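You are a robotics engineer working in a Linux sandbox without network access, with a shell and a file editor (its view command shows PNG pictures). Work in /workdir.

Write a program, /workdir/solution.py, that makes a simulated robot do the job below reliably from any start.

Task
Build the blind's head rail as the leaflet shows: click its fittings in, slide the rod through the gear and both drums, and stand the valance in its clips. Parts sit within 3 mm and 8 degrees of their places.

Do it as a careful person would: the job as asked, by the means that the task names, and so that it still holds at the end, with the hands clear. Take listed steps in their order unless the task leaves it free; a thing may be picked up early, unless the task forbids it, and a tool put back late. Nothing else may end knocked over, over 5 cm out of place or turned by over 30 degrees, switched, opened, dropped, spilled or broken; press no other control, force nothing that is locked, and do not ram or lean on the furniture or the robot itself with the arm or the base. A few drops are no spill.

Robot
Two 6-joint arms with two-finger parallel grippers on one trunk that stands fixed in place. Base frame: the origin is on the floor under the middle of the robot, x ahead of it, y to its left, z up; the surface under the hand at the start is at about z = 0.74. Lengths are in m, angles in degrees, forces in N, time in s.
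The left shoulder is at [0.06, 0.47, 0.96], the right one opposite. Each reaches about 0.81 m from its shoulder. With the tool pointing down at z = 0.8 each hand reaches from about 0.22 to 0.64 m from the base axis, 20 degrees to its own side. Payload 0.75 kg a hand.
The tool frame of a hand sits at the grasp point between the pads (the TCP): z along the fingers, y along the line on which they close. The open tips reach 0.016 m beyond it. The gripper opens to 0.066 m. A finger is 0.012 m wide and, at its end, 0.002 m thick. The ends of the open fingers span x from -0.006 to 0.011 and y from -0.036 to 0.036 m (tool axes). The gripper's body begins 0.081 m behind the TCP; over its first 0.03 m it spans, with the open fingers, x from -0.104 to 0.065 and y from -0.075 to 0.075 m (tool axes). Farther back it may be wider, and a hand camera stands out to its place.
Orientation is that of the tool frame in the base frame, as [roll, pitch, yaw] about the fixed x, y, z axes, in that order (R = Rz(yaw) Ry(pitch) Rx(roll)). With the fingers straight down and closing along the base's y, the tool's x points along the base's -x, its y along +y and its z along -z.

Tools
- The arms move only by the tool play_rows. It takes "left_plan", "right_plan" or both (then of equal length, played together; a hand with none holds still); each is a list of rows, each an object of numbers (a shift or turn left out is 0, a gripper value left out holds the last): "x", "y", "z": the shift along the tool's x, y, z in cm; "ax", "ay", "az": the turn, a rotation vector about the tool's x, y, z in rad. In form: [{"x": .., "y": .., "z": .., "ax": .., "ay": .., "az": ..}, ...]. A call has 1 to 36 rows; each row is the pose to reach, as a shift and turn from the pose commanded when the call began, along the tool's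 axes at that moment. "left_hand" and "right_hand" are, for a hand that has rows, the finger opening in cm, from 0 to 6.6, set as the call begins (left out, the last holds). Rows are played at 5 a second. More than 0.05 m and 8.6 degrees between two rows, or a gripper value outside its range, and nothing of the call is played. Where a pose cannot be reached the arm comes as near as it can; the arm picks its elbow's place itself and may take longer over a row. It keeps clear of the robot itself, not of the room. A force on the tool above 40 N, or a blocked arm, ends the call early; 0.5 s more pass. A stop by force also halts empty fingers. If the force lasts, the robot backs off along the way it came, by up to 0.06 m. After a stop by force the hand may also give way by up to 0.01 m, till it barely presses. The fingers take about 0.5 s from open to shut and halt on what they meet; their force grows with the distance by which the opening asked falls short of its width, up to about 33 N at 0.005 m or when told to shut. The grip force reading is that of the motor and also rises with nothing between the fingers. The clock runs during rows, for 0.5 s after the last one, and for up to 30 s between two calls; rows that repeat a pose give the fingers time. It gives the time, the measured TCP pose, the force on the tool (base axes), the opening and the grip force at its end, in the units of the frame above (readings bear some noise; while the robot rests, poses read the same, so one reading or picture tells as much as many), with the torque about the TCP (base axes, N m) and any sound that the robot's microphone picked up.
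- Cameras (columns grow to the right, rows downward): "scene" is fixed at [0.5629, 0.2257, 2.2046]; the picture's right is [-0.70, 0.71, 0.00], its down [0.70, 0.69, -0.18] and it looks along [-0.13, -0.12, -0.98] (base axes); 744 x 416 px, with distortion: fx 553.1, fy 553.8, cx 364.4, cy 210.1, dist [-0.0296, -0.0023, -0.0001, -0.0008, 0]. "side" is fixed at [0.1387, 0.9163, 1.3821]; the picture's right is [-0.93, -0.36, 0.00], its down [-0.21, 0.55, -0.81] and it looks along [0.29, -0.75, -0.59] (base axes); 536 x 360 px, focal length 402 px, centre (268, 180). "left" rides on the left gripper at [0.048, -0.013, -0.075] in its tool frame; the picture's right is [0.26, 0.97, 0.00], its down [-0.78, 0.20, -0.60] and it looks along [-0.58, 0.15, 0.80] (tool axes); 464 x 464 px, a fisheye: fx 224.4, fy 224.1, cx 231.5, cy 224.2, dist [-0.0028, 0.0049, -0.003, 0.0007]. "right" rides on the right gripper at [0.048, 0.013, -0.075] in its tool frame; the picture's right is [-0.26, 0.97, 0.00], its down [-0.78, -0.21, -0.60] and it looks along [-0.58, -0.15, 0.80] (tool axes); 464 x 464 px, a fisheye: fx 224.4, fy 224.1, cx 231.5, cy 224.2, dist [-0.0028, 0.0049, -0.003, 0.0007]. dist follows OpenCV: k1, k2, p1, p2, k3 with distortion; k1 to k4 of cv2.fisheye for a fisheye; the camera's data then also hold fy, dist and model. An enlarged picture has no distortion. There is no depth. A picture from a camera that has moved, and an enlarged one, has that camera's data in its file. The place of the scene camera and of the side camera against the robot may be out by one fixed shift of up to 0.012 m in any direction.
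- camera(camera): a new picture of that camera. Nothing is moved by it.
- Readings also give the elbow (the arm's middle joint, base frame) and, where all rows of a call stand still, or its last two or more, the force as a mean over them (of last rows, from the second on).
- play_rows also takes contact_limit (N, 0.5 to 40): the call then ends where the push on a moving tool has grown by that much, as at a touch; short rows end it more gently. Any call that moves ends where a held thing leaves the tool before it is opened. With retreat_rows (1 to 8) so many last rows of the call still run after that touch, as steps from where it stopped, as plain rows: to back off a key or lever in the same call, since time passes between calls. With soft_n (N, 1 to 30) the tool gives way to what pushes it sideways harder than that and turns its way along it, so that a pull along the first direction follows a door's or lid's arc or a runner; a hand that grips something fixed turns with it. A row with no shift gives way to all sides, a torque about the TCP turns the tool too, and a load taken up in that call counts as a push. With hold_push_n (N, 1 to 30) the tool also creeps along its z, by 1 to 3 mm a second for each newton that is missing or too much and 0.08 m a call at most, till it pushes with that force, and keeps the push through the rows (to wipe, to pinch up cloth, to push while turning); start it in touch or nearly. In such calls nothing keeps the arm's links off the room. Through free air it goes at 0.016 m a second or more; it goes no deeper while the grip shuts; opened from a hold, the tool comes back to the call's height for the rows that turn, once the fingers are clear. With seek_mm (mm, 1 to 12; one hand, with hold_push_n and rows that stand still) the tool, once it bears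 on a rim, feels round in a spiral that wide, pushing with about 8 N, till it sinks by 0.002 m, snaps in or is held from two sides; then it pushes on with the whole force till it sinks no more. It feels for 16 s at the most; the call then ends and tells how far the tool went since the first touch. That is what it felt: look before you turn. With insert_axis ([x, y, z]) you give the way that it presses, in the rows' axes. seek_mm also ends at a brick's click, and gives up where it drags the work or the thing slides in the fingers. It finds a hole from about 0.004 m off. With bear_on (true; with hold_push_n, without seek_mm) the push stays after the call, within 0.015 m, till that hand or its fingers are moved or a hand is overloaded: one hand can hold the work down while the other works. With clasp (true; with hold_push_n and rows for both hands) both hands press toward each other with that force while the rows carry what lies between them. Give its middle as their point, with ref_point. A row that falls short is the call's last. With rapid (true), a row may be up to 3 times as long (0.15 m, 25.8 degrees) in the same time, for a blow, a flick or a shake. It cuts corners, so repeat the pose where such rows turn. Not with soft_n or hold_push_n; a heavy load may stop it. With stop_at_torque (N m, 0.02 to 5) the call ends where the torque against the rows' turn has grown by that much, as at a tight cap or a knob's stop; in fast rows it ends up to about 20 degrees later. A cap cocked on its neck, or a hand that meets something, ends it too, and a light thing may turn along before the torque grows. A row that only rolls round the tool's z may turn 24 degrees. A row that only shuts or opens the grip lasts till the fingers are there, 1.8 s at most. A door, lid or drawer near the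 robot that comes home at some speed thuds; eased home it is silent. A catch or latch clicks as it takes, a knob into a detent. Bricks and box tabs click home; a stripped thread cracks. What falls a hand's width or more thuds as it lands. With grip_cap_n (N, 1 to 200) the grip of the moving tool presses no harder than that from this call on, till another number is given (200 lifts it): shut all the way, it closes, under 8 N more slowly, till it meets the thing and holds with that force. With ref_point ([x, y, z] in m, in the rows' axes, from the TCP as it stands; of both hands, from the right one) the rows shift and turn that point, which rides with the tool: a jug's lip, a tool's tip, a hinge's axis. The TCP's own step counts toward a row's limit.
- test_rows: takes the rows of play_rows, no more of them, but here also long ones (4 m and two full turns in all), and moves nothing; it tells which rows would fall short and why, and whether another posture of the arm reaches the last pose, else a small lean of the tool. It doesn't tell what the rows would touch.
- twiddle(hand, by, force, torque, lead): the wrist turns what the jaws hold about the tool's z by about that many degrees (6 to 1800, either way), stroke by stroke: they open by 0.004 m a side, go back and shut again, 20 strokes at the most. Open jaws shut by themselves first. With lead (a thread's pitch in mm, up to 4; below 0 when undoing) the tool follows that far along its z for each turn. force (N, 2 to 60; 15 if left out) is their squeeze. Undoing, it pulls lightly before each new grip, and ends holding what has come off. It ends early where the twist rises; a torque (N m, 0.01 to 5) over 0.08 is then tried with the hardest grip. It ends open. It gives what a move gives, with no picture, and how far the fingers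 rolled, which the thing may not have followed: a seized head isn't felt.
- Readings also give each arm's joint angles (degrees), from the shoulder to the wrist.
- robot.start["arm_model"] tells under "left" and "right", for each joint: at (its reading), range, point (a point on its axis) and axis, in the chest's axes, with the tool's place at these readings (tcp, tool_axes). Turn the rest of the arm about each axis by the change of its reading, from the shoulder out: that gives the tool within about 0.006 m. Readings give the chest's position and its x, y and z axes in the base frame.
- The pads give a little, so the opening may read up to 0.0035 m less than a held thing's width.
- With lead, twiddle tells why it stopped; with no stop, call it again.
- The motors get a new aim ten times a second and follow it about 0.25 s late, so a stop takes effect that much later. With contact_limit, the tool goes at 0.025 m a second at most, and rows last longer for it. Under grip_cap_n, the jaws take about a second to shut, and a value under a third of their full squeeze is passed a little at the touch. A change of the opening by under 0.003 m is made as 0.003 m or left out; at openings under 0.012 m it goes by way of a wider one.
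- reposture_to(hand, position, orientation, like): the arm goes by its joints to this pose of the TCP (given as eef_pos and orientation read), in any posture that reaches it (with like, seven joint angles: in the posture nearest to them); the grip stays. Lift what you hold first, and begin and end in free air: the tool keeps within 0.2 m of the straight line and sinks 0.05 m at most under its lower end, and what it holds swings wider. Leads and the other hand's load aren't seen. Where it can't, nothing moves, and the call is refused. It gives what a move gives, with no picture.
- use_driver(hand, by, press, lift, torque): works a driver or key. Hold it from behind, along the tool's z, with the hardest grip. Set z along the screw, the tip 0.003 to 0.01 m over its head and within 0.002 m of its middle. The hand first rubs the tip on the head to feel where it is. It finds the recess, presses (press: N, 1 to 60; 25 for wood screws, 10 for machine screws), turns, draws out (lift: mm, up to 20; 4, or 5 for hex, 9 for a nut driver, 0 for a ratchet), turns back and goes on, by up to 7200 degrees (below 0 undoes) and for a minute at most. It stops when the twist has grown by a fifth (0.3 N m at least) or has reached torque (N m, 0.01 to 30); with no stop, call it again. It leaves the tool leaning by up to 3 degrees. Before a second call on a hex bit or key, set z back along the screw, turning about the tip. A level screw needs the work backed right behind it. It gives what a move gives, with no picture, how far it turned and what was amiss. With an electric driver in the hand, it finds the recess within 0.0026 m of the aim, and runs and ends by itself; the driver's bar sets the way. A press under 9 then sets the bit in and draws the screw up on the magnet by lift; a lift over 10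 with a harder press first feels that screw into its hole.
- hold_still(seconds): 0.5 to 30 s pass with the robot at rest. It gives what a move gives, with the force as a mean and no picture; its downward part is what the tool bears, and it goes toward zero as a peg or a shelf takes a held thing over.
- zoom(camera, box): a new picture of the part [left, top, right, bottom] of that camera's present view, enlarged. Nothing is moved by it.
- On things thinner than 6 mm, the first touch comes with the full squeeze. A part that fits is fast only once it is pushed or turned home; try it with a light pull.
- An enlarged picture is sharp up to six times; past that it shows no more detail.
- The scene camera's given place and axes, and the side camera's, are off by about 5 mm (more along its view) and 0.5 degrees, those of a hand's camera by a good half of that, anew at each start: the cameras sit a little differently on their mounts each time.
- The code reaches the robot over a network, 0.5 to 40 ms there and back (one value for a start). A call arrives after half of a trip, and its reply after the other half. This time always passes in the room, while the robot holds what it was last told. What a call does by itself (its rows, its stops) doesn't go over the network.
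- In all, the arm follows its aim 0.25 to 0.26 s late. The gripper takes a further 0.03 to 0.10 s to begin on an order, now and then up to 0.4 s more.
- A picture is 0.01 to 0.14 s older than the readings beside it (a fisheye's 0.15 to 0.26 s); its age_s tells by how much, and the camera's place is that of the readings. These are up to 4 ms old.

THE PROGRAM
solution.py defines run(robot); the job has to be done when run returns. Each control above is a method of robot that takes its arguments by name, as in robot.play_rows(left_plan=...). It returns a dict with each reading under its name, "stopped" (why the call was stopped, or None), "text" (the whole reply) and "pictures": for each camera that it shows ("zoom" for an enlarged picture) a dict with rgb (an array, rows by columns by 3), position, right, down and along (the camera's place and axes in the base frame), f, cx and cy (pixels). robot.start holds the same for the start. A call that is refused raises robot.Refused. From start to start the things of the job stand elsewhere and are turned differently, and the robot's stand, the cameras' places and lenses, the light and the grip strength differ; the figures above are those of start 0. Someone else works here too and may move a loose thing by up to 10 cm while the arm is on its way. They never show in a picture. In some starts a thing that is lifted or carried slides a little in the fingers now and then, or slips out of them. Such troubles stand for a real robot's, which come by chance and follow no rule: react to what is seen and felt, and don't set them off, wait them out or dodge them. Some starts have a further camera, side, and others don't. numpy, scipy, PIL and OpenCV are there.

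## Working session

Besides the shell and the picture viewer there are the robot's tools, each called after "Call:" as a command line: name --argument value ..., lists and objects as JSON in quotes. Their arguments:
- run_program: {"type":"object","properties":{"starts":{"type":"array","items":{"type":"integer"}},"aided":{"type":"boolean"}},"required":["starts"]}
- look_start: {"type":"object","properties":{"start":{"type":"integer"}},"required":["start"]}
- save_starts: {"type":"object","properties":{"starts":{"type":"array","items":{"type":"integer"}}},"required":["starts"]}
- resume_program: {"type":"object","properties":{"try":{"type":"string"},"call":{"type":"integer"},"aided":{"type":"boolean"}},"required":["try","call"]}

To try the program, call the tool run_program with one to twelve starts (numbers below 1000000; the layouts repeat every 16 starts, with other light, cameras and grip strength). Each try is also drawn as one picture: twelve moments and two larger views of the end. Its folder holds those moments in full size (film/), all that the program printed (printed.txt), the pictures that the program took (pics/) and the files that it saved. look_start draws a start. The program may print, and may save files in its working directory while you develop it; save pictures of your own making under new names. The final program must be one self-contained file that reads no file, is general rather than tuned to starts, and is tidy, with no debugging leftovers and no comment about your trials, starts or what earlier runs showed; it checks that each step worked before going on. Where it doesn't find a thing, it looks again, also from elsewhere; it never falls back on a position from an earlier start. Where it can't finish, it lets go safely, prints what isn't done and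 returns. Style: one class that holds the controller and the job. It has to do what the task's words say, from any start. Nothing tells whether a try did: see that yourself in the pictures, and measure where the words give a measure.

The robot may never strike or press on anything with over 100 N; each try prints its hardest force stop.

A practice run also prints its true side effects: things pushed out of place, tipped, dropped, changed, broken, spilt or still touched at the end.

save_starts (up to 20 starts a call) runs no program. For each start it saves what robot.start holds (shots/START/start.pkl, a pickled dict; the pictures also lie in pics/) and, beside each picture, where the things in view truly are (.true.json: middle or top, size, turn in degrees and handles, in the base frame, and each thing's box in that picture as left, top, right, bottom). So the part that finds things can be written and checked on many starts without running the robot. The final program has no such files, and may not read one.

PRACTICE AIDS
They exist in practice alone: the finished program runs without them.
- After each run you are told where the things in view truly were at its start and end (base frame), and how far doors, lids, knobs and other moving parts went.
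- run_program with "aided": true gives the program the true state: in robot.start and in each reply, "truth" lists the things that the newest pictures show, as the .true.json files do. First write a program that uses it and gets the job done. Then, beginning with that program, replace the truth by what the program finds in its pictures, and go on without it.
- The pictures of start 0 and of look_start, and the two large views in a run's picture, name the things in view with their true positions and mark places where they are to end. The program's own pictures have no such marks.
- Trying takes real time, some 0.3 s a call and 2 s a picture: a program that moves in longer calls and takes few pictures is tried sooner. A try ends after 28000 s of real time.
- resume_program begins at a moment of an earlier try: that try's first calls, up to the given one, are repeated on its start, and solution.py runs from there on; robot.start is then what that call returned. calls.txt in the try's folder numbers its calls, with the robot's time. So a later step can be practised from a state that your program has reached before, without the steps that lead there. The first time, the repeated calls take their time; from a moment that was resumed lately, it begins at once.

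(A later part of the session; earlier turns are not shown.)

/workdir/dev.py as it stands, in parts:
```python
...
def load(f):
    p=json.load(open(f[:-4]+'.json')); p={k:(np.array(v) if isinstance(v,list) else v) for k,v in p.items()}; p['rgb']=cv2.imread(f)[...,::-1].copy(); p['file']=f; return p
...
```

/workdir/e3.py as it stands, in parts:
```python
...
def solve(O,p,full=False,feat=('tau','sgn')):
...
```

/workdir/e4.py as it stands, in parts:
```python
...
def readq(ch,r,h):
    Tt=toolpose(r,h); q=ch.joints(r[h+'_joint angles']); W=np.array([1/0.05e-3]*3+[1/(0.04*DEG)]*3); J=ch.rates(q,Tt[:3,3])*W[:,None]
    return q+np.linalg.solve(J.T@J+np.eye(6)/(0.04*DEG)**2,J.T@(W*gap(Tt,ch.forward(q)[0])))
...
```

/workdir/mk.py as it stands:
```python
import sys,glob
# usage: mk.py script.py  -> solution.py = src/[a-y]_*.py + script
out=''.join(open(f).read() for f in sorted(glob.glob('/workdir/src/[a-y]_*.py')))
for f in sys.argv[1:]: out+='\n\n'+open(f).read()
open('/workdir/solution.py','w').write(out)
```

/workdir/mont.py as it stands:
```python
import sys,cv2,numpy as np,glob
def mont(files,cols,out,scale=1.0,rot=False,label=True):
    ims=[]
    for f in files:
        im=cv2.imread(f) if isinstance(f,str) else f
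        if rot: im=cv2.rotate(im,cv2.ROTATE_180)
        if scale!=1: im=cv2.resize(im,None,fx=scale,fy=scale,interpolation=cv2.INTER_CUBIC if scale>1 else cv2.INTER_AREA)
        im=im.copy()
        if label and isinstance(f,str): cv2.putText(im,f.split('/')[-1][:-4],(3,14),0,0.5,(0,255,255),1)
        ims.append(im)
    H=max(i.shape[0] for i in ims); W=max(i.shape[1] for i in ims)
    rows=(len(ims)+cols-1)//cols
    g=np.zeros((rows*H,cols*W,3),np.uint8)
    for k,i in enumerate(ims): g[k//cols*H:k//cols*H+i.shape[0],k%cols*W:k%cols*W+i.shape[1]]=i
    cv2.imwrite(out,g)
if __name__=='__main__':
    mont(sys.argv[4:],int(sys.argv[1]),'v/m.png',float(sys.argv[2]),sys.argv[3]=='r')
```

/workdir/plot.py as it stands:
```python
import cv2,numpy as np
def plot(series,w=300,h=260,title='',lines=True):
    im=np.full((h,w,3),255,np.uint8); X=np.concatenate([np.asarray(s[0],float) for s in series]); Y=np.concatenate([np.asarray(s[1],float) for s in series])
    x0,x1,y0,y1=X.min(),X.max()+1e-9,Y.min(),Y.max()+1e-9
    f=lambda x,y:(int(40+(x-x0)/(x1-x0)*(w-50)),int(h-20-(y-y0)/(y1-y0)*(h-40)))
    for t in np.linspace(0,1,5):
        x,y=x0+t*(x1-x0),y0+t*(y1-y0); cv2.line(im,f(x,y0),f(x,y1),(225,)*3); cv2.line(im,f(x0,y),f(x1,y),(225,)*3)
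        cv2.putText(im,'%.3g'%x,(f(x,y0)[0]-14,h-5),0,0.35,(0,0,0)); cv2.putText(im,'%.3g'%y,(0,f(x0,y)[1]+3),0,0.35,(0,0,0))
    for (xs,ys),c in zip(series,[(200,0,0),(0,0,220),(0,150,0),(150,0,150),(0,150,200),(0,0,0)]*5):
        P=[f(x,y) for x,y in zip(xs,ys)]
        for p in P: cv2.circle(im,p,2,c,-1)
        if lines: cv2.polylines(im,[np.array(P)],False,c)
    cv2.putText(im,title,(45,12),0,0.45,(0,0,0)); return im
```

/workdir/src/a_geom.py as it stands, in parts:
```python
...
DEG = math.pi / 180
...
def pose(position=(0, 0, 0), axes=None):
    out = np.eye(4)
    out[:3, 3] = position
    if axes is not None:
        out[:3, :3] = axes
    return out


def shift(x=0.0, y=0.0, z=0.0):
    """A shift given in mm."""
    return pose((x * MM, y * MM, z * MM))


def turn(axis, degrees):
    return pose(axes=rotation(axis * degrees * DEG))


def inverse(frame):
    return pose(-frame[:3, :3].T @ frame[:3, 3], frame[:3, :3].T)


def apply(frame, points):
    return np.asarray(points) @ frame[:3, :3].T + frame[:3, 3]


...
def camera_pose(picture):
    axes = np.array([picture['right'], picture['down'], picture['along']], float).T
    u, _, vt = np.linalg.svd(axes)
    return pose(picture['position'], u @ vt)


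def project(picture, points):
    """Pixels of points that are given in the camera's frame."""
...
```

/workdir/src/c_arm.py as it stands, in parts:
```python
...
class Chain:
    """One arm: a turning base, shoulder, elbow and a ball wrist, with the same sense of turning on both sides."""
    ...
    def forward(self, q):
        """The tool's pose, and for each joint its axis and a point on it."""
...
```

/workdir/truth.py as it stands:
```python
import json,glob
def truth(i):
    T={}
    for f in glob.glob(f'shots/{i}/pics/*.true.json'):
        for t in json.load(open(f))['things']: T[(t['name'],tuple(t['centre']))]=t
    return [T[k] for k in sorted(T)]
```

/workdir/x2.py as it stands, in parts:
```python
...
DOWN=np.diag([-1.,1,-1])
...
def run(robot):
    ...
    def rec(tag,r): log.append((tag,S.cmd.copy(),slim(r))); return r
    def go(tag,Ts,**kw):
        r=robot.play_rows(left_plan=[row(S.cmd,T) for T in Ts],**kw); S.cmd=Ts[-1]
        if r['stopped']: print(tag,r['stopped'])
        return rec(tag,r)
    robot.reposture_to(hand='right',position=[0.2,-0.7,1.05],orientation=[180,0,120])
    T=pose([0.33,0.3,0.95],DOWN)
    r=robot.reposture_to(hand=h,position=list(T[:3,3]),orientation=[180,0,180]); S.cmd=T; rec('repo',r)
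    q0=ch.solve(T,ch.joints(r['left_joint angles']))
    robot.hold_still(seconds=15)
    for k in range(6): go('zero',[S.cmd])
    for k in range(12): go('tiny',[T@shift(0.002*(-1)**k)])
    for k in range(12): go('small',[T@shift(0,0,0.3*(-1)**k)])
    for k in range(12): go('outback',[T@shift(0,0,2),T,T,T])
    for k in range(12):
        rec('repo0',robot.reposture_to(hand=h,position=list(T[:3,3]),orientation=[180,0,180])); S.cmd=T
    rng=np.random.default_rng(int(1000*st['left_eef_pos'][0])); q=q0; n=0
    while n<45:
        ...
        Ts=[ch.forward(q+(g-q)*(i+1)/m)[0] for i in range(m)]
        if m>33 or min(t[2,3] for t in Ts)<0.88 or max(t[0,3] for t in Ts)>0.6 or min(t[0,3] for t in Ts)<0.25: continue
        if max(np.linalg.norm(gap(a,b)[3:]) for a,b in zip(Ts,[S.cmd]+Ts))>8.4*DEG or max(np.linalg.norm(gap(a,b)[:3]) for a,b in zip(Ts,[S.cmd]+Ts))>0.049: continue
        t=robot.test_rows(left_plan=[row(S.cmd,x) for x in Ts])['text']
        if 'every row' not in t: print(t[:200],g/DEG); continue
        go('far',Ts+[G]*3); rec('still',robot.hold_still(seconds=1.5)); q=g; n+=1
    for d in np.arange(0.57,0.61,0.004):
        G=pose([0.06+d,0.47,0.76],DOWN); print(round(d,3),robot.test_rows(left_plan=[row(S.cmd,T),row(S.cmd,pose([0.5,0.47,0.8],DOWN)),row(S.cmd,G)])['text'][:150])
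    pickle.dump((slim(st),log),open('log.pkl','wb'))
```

View /workdir/v/m.png

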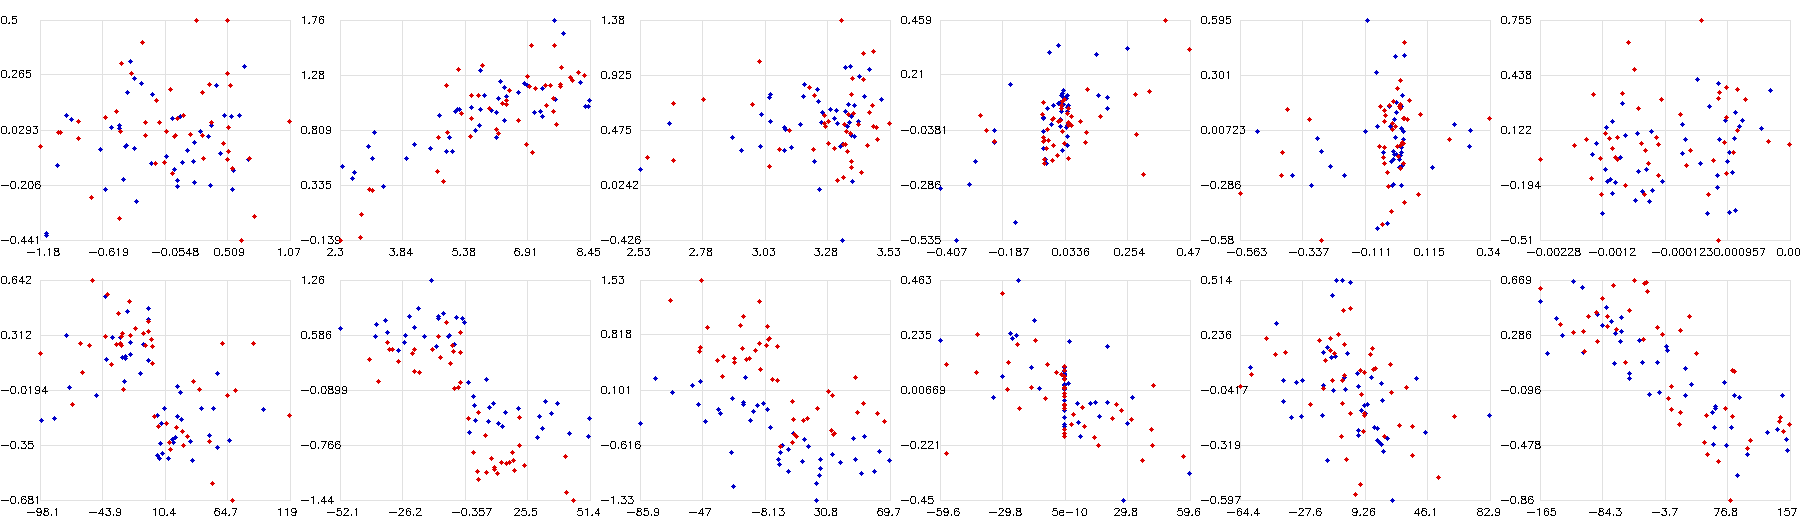

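```bash
cd /workdir && python3 - <<'EOF'
s=open('x2.py').read()
a=s.index("    robot.hold_still(seconds=15)"); b=s.index("    pickle.dump")
s=s[:a]+'''    robot.hold_still(seconds=10)
    for j in (5,3,4,0,2):
        q=q0.copy()
        for d in [1]*36+[-1]*36:
            q[j]+=d*0.06*DEG
            go(('step',j),[ch.forward(q)[0]]*2)
    for k in range(3):
        for d in list(range(1,25))+list(range(23,-1,-1)):
            go(('lin',k),[T@shift(*(np.eye(3)[k]*0.3*d))]*2)
'''+s[b:]
open('x3.py','w').write(s)
EOF
python3 mk.py x3.py
```

```text
(no output)
```

Call:
run_program --starts '[0]'

```text
start 0: the program ran to its end; ended at 480 s after 507 calls; force stops 0; side effects: none; picture: runs/014_start0/film.png
truly, at the start (base frame, m): head rail middle [0.52, 0.11, 0.761], turned -90.0 degrees; ladder drum middle [0.374, -0.014, 0.753], turned 166.0 degrees; ladder drum middle [0.318, 0.22, 0.753], turned -87.0 degrees; tilt rod middle [0.59, 0.122, 0.759], turned -87.0 degrees; valance middle [0.633, 0.124, 0.772], turned -87.0 degrees; tilt gear middle [0.423, 0.43, 0.753], turned -68.0 degrees; cord lock middle [0.546, -0.302, 0.756], turned -121.0 degrees; drum cradle middle [0.508, 0.479, 0.757], turned 2.0 degrees; drum cover middle [0.388, -0.107, 0.75], turned -49.0 degrees; end plate middle [0.493, -0.199, 0.745], turned 130.0 degrees; drum cradle middle [0.412, 0.539, 0.757], turned -33.0 degrees; drum cover middle [0.406, -0.225, 0.75], turned 82.0 degrees; end plate middle [0.307, -0.063, 0.745], turned 61.0 degrees; valance clip middle [0.43, 0.279, 0.751], turned 1.0 degrees; valance clip middle [0.448, 0.006, 0.748], turned -170.0 degrees; valance clip middle [0.315, 0.088, 0.748], turned -75.0 degrees
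truly, at the end (base frame, m): head rail middle [0.52, 0.11, 0.761], turned -90.0 degrees; ladder drum middle [0.374, -0.014, 0.753], turned 166.0 degrees; ladder drum middle [0.318, 0.22, 0.753], turned -87.0 degrees; tilt rod middle [0.59, 0.122, 0.759], turned -87.0 degrees; valance middle [0.633, 0.124, 0.772], turned -87.0 degrees; tilt gear middle [0.423, 0.43, 0.753], turned -68.0 degrees; cord lock middle [0.546, -0.302, 0.756], turned -121.0 degrees; drum cradle middle [0.508, 0.479, 0.757], turned 2.0 degrees; drum cover middle [0.388, -0.107, 0.75], turned -49.0 degrees; end plate middle [0.493, -0.199, 0.745], turned 130.0 degrees; drum cradle middle [0.412, 0.539, 0.757], turned -33.0 degrees; drum cover middle [0.406, -0.225, 0.75], turned 82.0 degrees; end plate middle [0.307, -0.063, 0.745], turned 61.0 degrees; valance clip middle [0.43, 0.279, 0.751], turned 1.0 degrees; valance clip middle [0.448, 0.006, 0.748], turned -170.0 degrees; valance clip middle [0.315, 0.088, 0.748], turned -75.0 degrees
```

```bash
cd /workdir && cat > e8.py <<'EOF'
from e4 import *
from plot import plot
st,log=pickle.load(open(sorted(glob.glob('runs/*_start0/log.pkl'))[-1],'rb')); ch=Chain(st['arm_model']['left'],st['chest position'])
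Q=np.array([readq(ch,r,'left') for _,_,r in log]); C=np.array([ch.solve(c,q) for (_,c,_),q in zip(log,Q)])
out=[]
for tag in [('step',j) for j in (5,3,4,0,2)]+[('lin',k) for k in range(3)]:
    I=[i for i,l in enumerate(log) if l[0]==tag]
    out.append(plot([(np.arange(len(I)),(Q[I,j]-Q[I[0],j])/DEG+0.3*j) for j in range(6)],w=900,h=330,title=str(tag)))
mont(out,2,'v/m.png')
EOF
python3 e8.py
```

```text
(no output)
```

View /workdir/v/m.png

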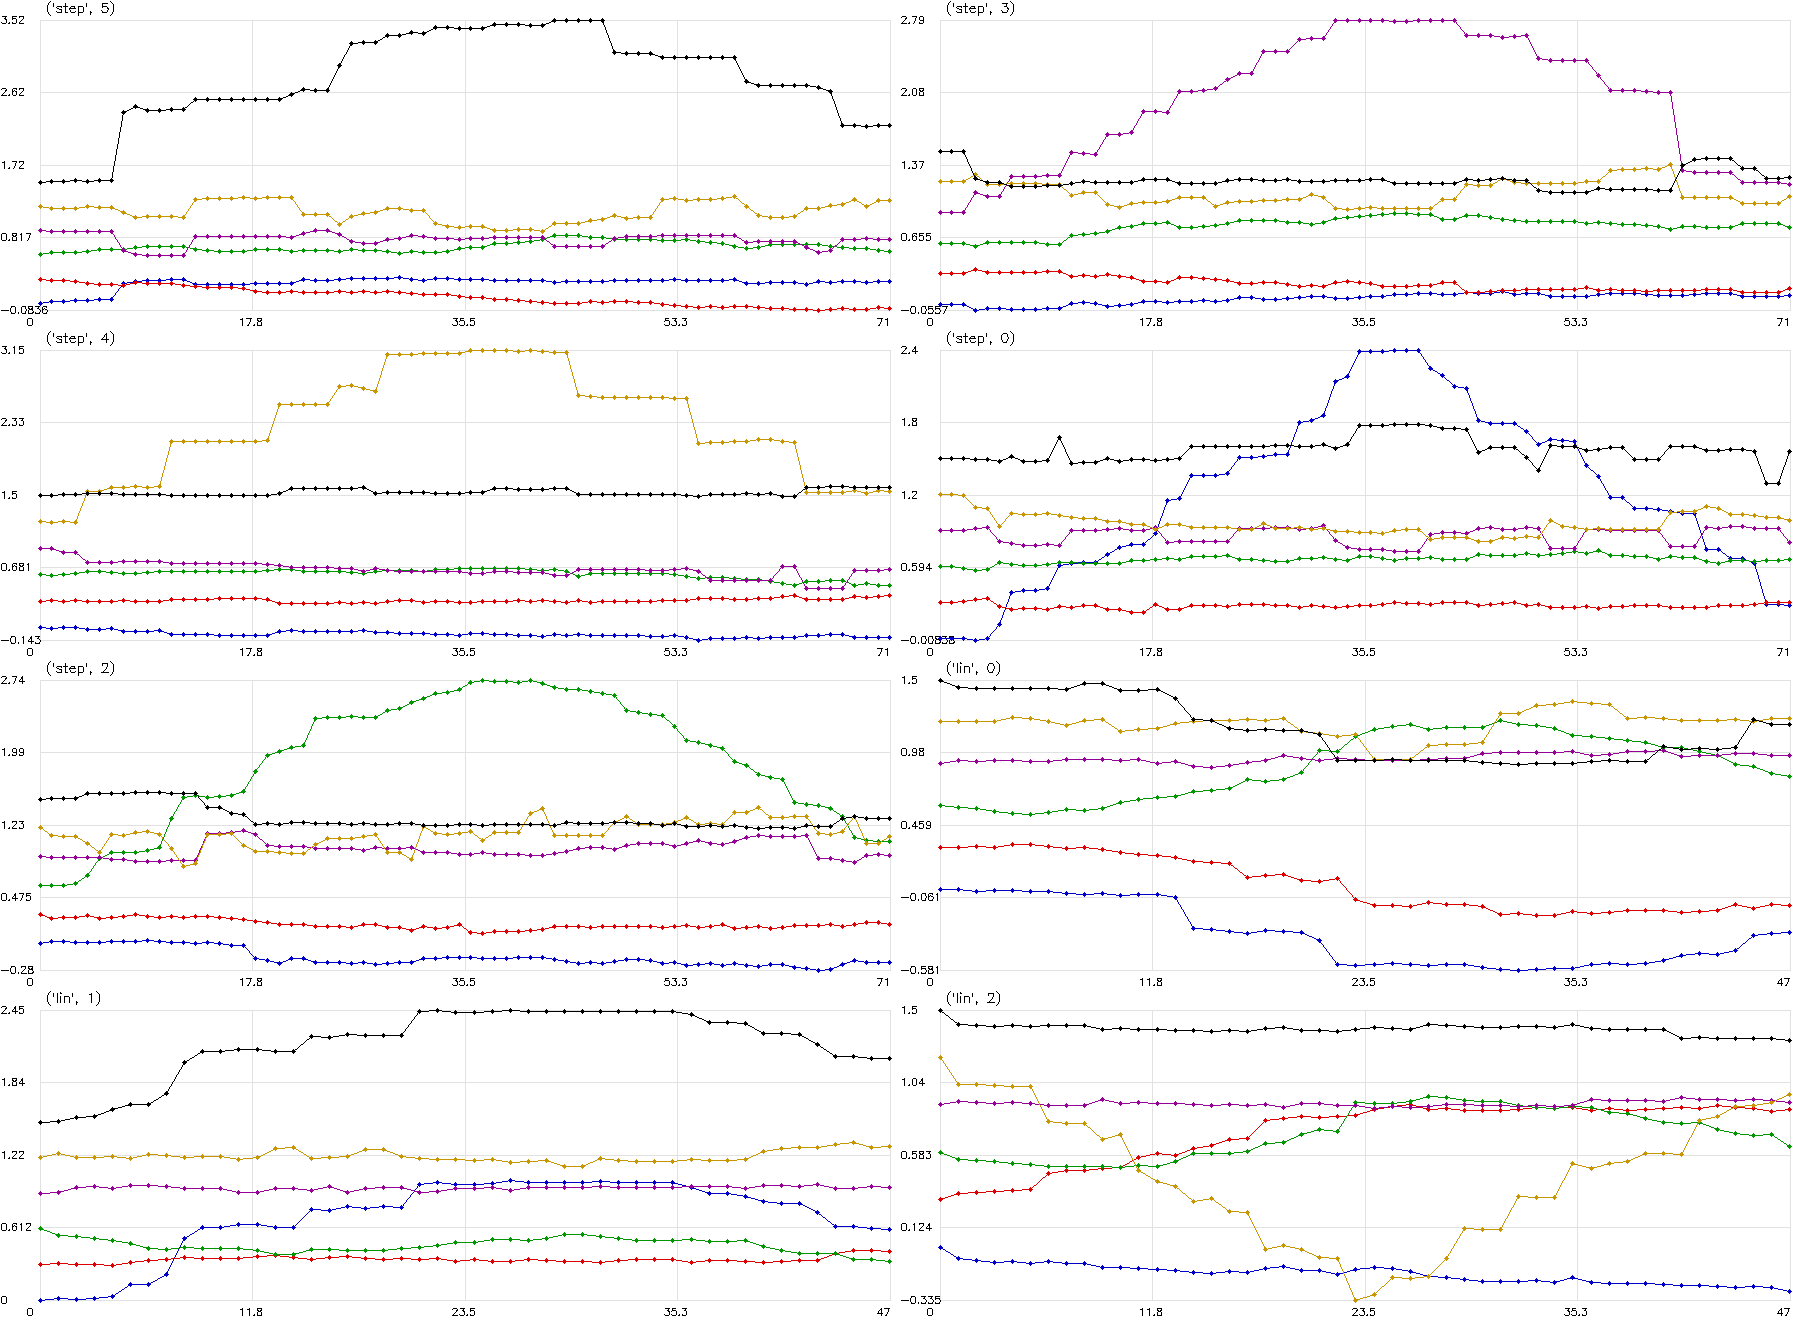

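```bash
cd /workdir && python3 - <<'EOF'
s=open('x3.py').read()
a=s.index("    robot.hold_still(seconds=10)"); b=s.index("    pickle.dump")
s=s[:a]+'''    robot.hold_still(seconds=10)
    def repo(tag,q):
        G=ch.forward(q)[0]; like=np.zeros(7); like[ch.used]=q*ch.signs/DEG
        r=robot.reposture_to(hand=h,position=list(G[:3,3]),orientation=list(Rotation.from_matrix(G[:3,:3]).as_euler('xyz',degrees=True)),like=list(like)); S.cmd=G
        return rec(tag,r)
    for j in (5,3,4,0,2):
        q=q0.copy()
        for d in [1]*24+[-1]*24:
            q[j]+=d*0.06*DEG
            repo(('step',j),q)
    for k in range(3):
        for d in list(range(1,25))+list(range(23,-1,-1)):
            repo(('lin',k),ch.solve(T@shift(*(np.eye(3)[k]*0.3*d)),q0))
    for z in (0.85,0.8,0.78,0.77,0.76):
        try: r=repo('low',ch.solve(pose([0.3,0.4,z+0.008],DOWN),q0)); print(z,r['time'],r['left_eef_pos'],r['stopped'])
        except robot.Refused as e: print(z,e)
'''+s[b:]
open('x4.py','w').write(s)
EOF
python3 mk.py x4.py
```

```text
(no output)
```

Call:
run_program --starts '[0]'

```text
start 0: the program ran to its end; ended at 297 s after 392 calls; force stops 0; side effects: none; picture: runs/015_start0/film.png
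truly, at the start (base frame, m): head rail middle [0.52, 0.11, 0.761], turned -90.0 degrees; ladder drum middle [0.374, -0.014, 0.753], turned 166.0 degrees; ladder drum middle [0.318, 0.22, 0.753], turned -87.0 degrees; tilt rod middle [0.59, 0.122, 0.759], turned -87.0 degrees; valance middle [0.633, 0.124, 0.772], turned -87.0 degrees; tilt gear middle [0.423, 0.43, 0.753], turned -68.0 degrees; cord lock middle [0.546, -0.302, 0.756], turned -121.0 degrees; drum cradle middle [0.508, 0.479, 0.757], turned 2.0 degrees; drum cover middle [0.388, -0.107, 0.75], turned -49.0 degrees; end plate middle [0.493, -0.199, 0.745], turned 130.0 degrees; drum cradle middle [0.412, 0.539, 0.757], turned -33.0 degrees; drum cover middle [0.406, -0.225, 0.75], turned 82.0 degrees; end plate middle [0.307, -0.063, 0.745], turned 61.0 degrees; valance clip middle [0.43, 0.279, 0.751], turned 1.0 degrees; valance clip middle [0.448, 0.006, 0.748], turned -170.0 degrees; valance clip middle [0.315, 0.088, 0.748], turned -75.0 degrees
truly, at the end (base frame, m): head rail middle [0.52, 0.11, 0.761], turned -90.0 degrees; ladder drum middle [0.374, -0.014, 0.753], turned 166.0 degrees; ladder drum middle [0.318, 0.22, 0.753], turned -87.0 degrees; tilt rod middle [0.59, 0.122, 0.759], turned -87.0 degrees; valance middle [0.633, 0.124, 0.772], turned -87.0 degrees; tilt gear middle [0.423, 0.43, 0.753], turned -68.0 degrees; cord lock middle [0.546, -0.302, 0.756], turned -121.0 degrees; drum cradle middle [0.508, 0.479, 0.757], turned 2.0 degrees; drum cover middle [0.388, -0.107, 0.75], turned -49.0 degrees; end plate middle [0.493, -0.199, 0.745], turned 130.0 degrees; drum cradle middle [0.412, 0.539, 0.757], turned -33.0 degrees; drum cover middle [0.406, -0.225, 0.75], turned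 82.0 degrees; end plate middle [0.307, -0.063, 0.745], turned 61.0 degrees; valance clip middle [0.43, 0.279, 0.751], turned 1.0 degrees; valance clip middle [0.448, 0.006, 0.748], turned -170.0 degrees; valance clip middle [0.315, 0.088, 0.748], turned -75.0 degrees
0.85 293.9 [0.298, 0.399, 0.8544] None
0.8 294.9 [0.2994, 0.399, 0.8079] None
0.78 295.7 [0.2989, 0.3991, 0.7881] None
0.77 296.5 [0.2995, 0.3992, 0.7773] None
0.76 297.3 [0.2995, 0.3993, 0.7674] None
```

```bash
cd /workdir && python3 e8.py
```

```text
(no output)
```

View /workdir/v/m.png

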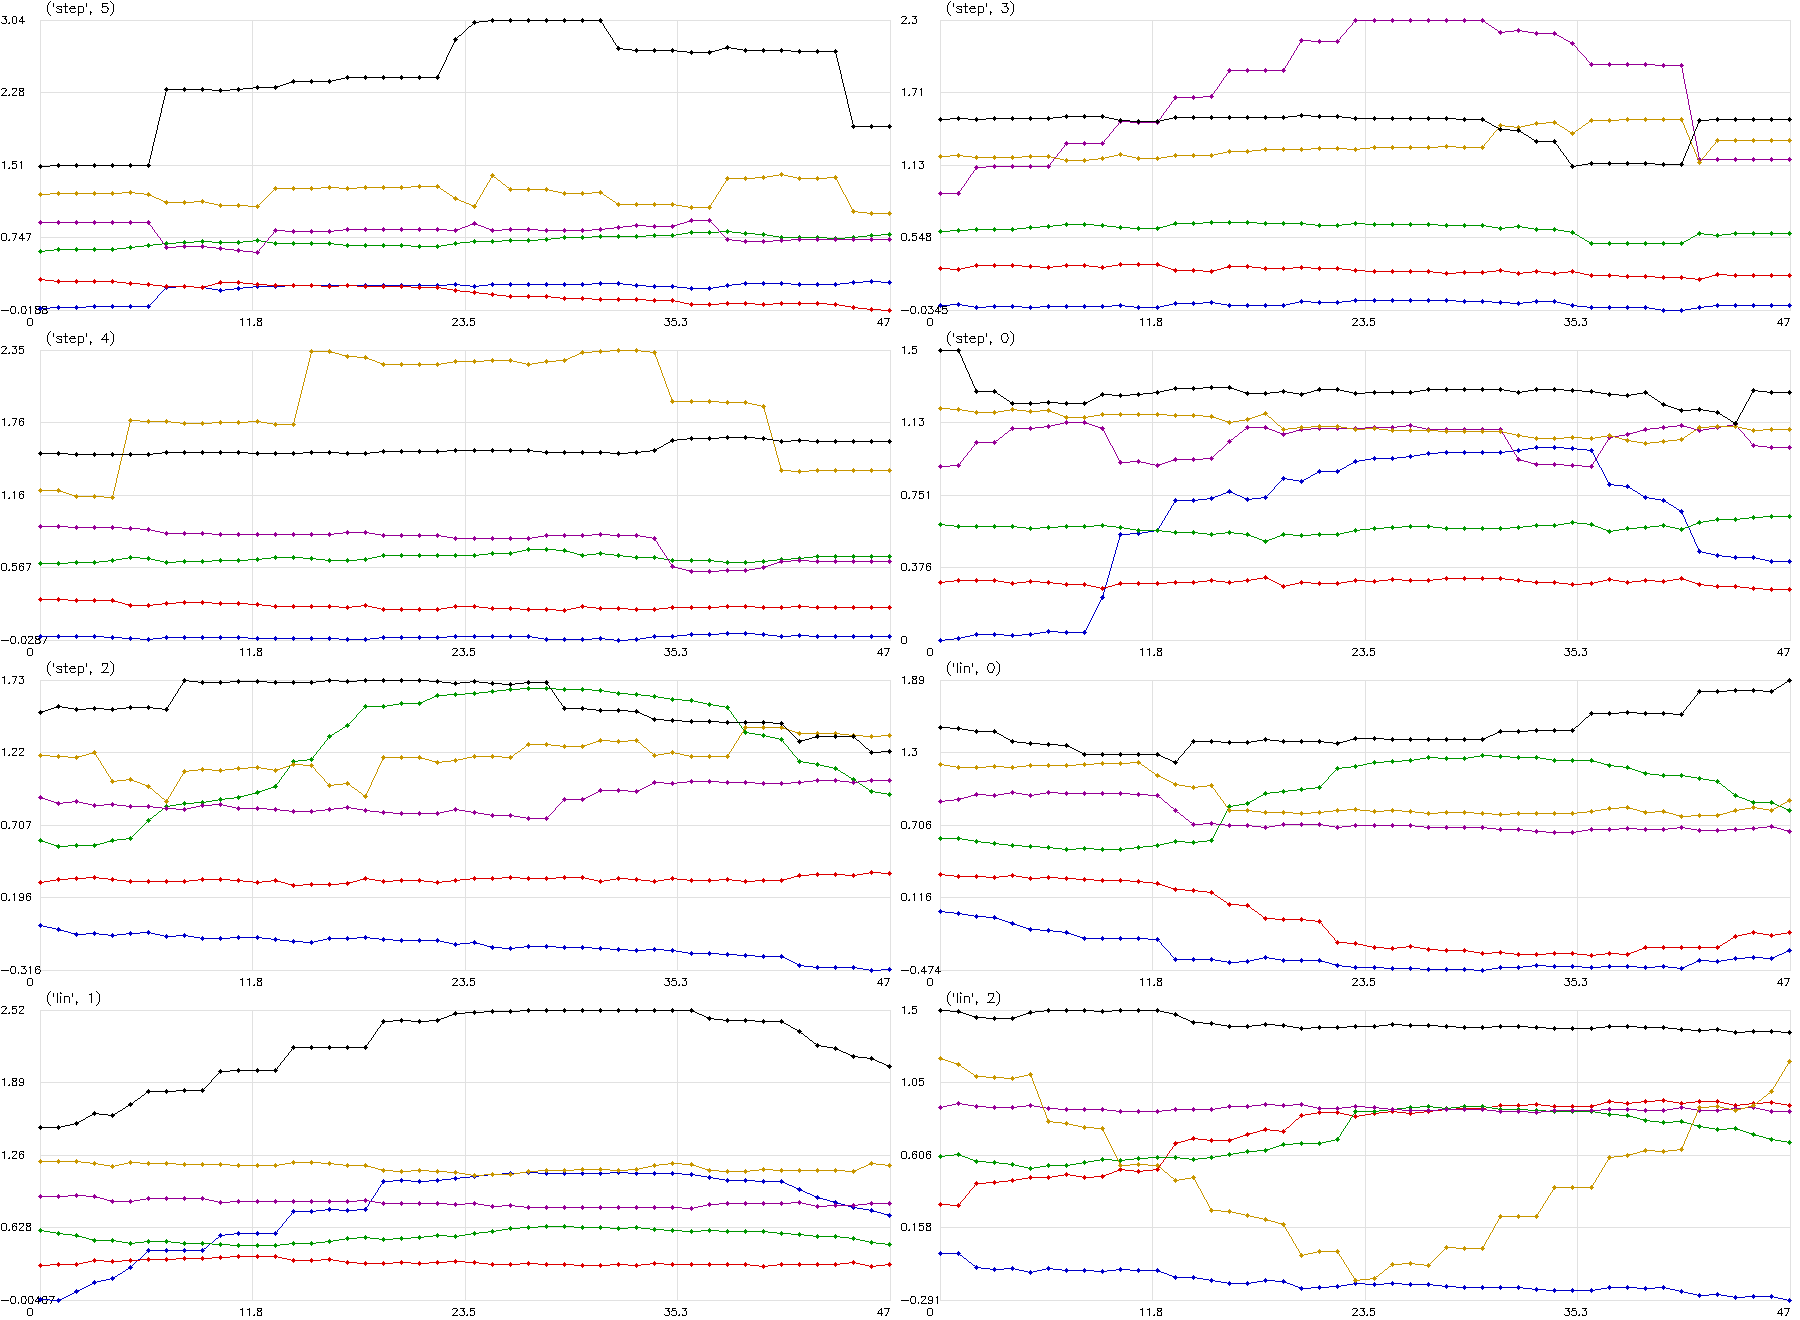

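```bash
cd /workdir && python3 - <<'EOF'
from dev import *
st,log=pickle.load(open('runs/011_start0/log.pkl','rb'))
ims=[e[3]['rgb'][...,::-1] for e in log[:4]]
R=[]
for s in (1,3,9,20):
    st,log=pickle.load(open(f'runs/010_start{s}/log.pkl','rb'))
    t=[t for t in st['truth'] if t['name']=='tilt rod'][0]
    sc=[]
    for i,(k,h,last,pic,cmd) in enumerate(log):
        if k!='far': continue
        best=0
        for sg in (1,-1):
            P=apply(inverse(camera_pose(pic)),apply(pose(t['centre'])@turn(Z,t['yaw']),[[sg*0.12,0.02,0]])); u=project(pic,P)[0]
            if 100<u[0]<364 and 60<u[1]<220: best=max(best,1/np.linalg.norm(P))
        sc.append((best,i))
    sc.sort(reverse=True); print(s,sc[:2])
    ims+=[log[i][3]['rgb'][...,::-1] for _,i in sc[:2]]
mont([cv2.rotate(np.ascontiguousarray(i),cv2.ROTATE_180) for i in ims],4,'v/m.png',1.05)
EOF
```

```text
1 [(np.float64(5.493054646735357), 55), (np.float64(4.95558331638279), 12)]
3 [(np.float64(5.425357793850252), 65), (np.float64(5.305858152668896), 75)]
9 [(np.float64(4.9524969645722345), 5), (np.float64(4.892017757846939), 24)]
20 [(np.float64(4.935598003162875), 1), (np.float64(4.847074762586785), 16)]
```

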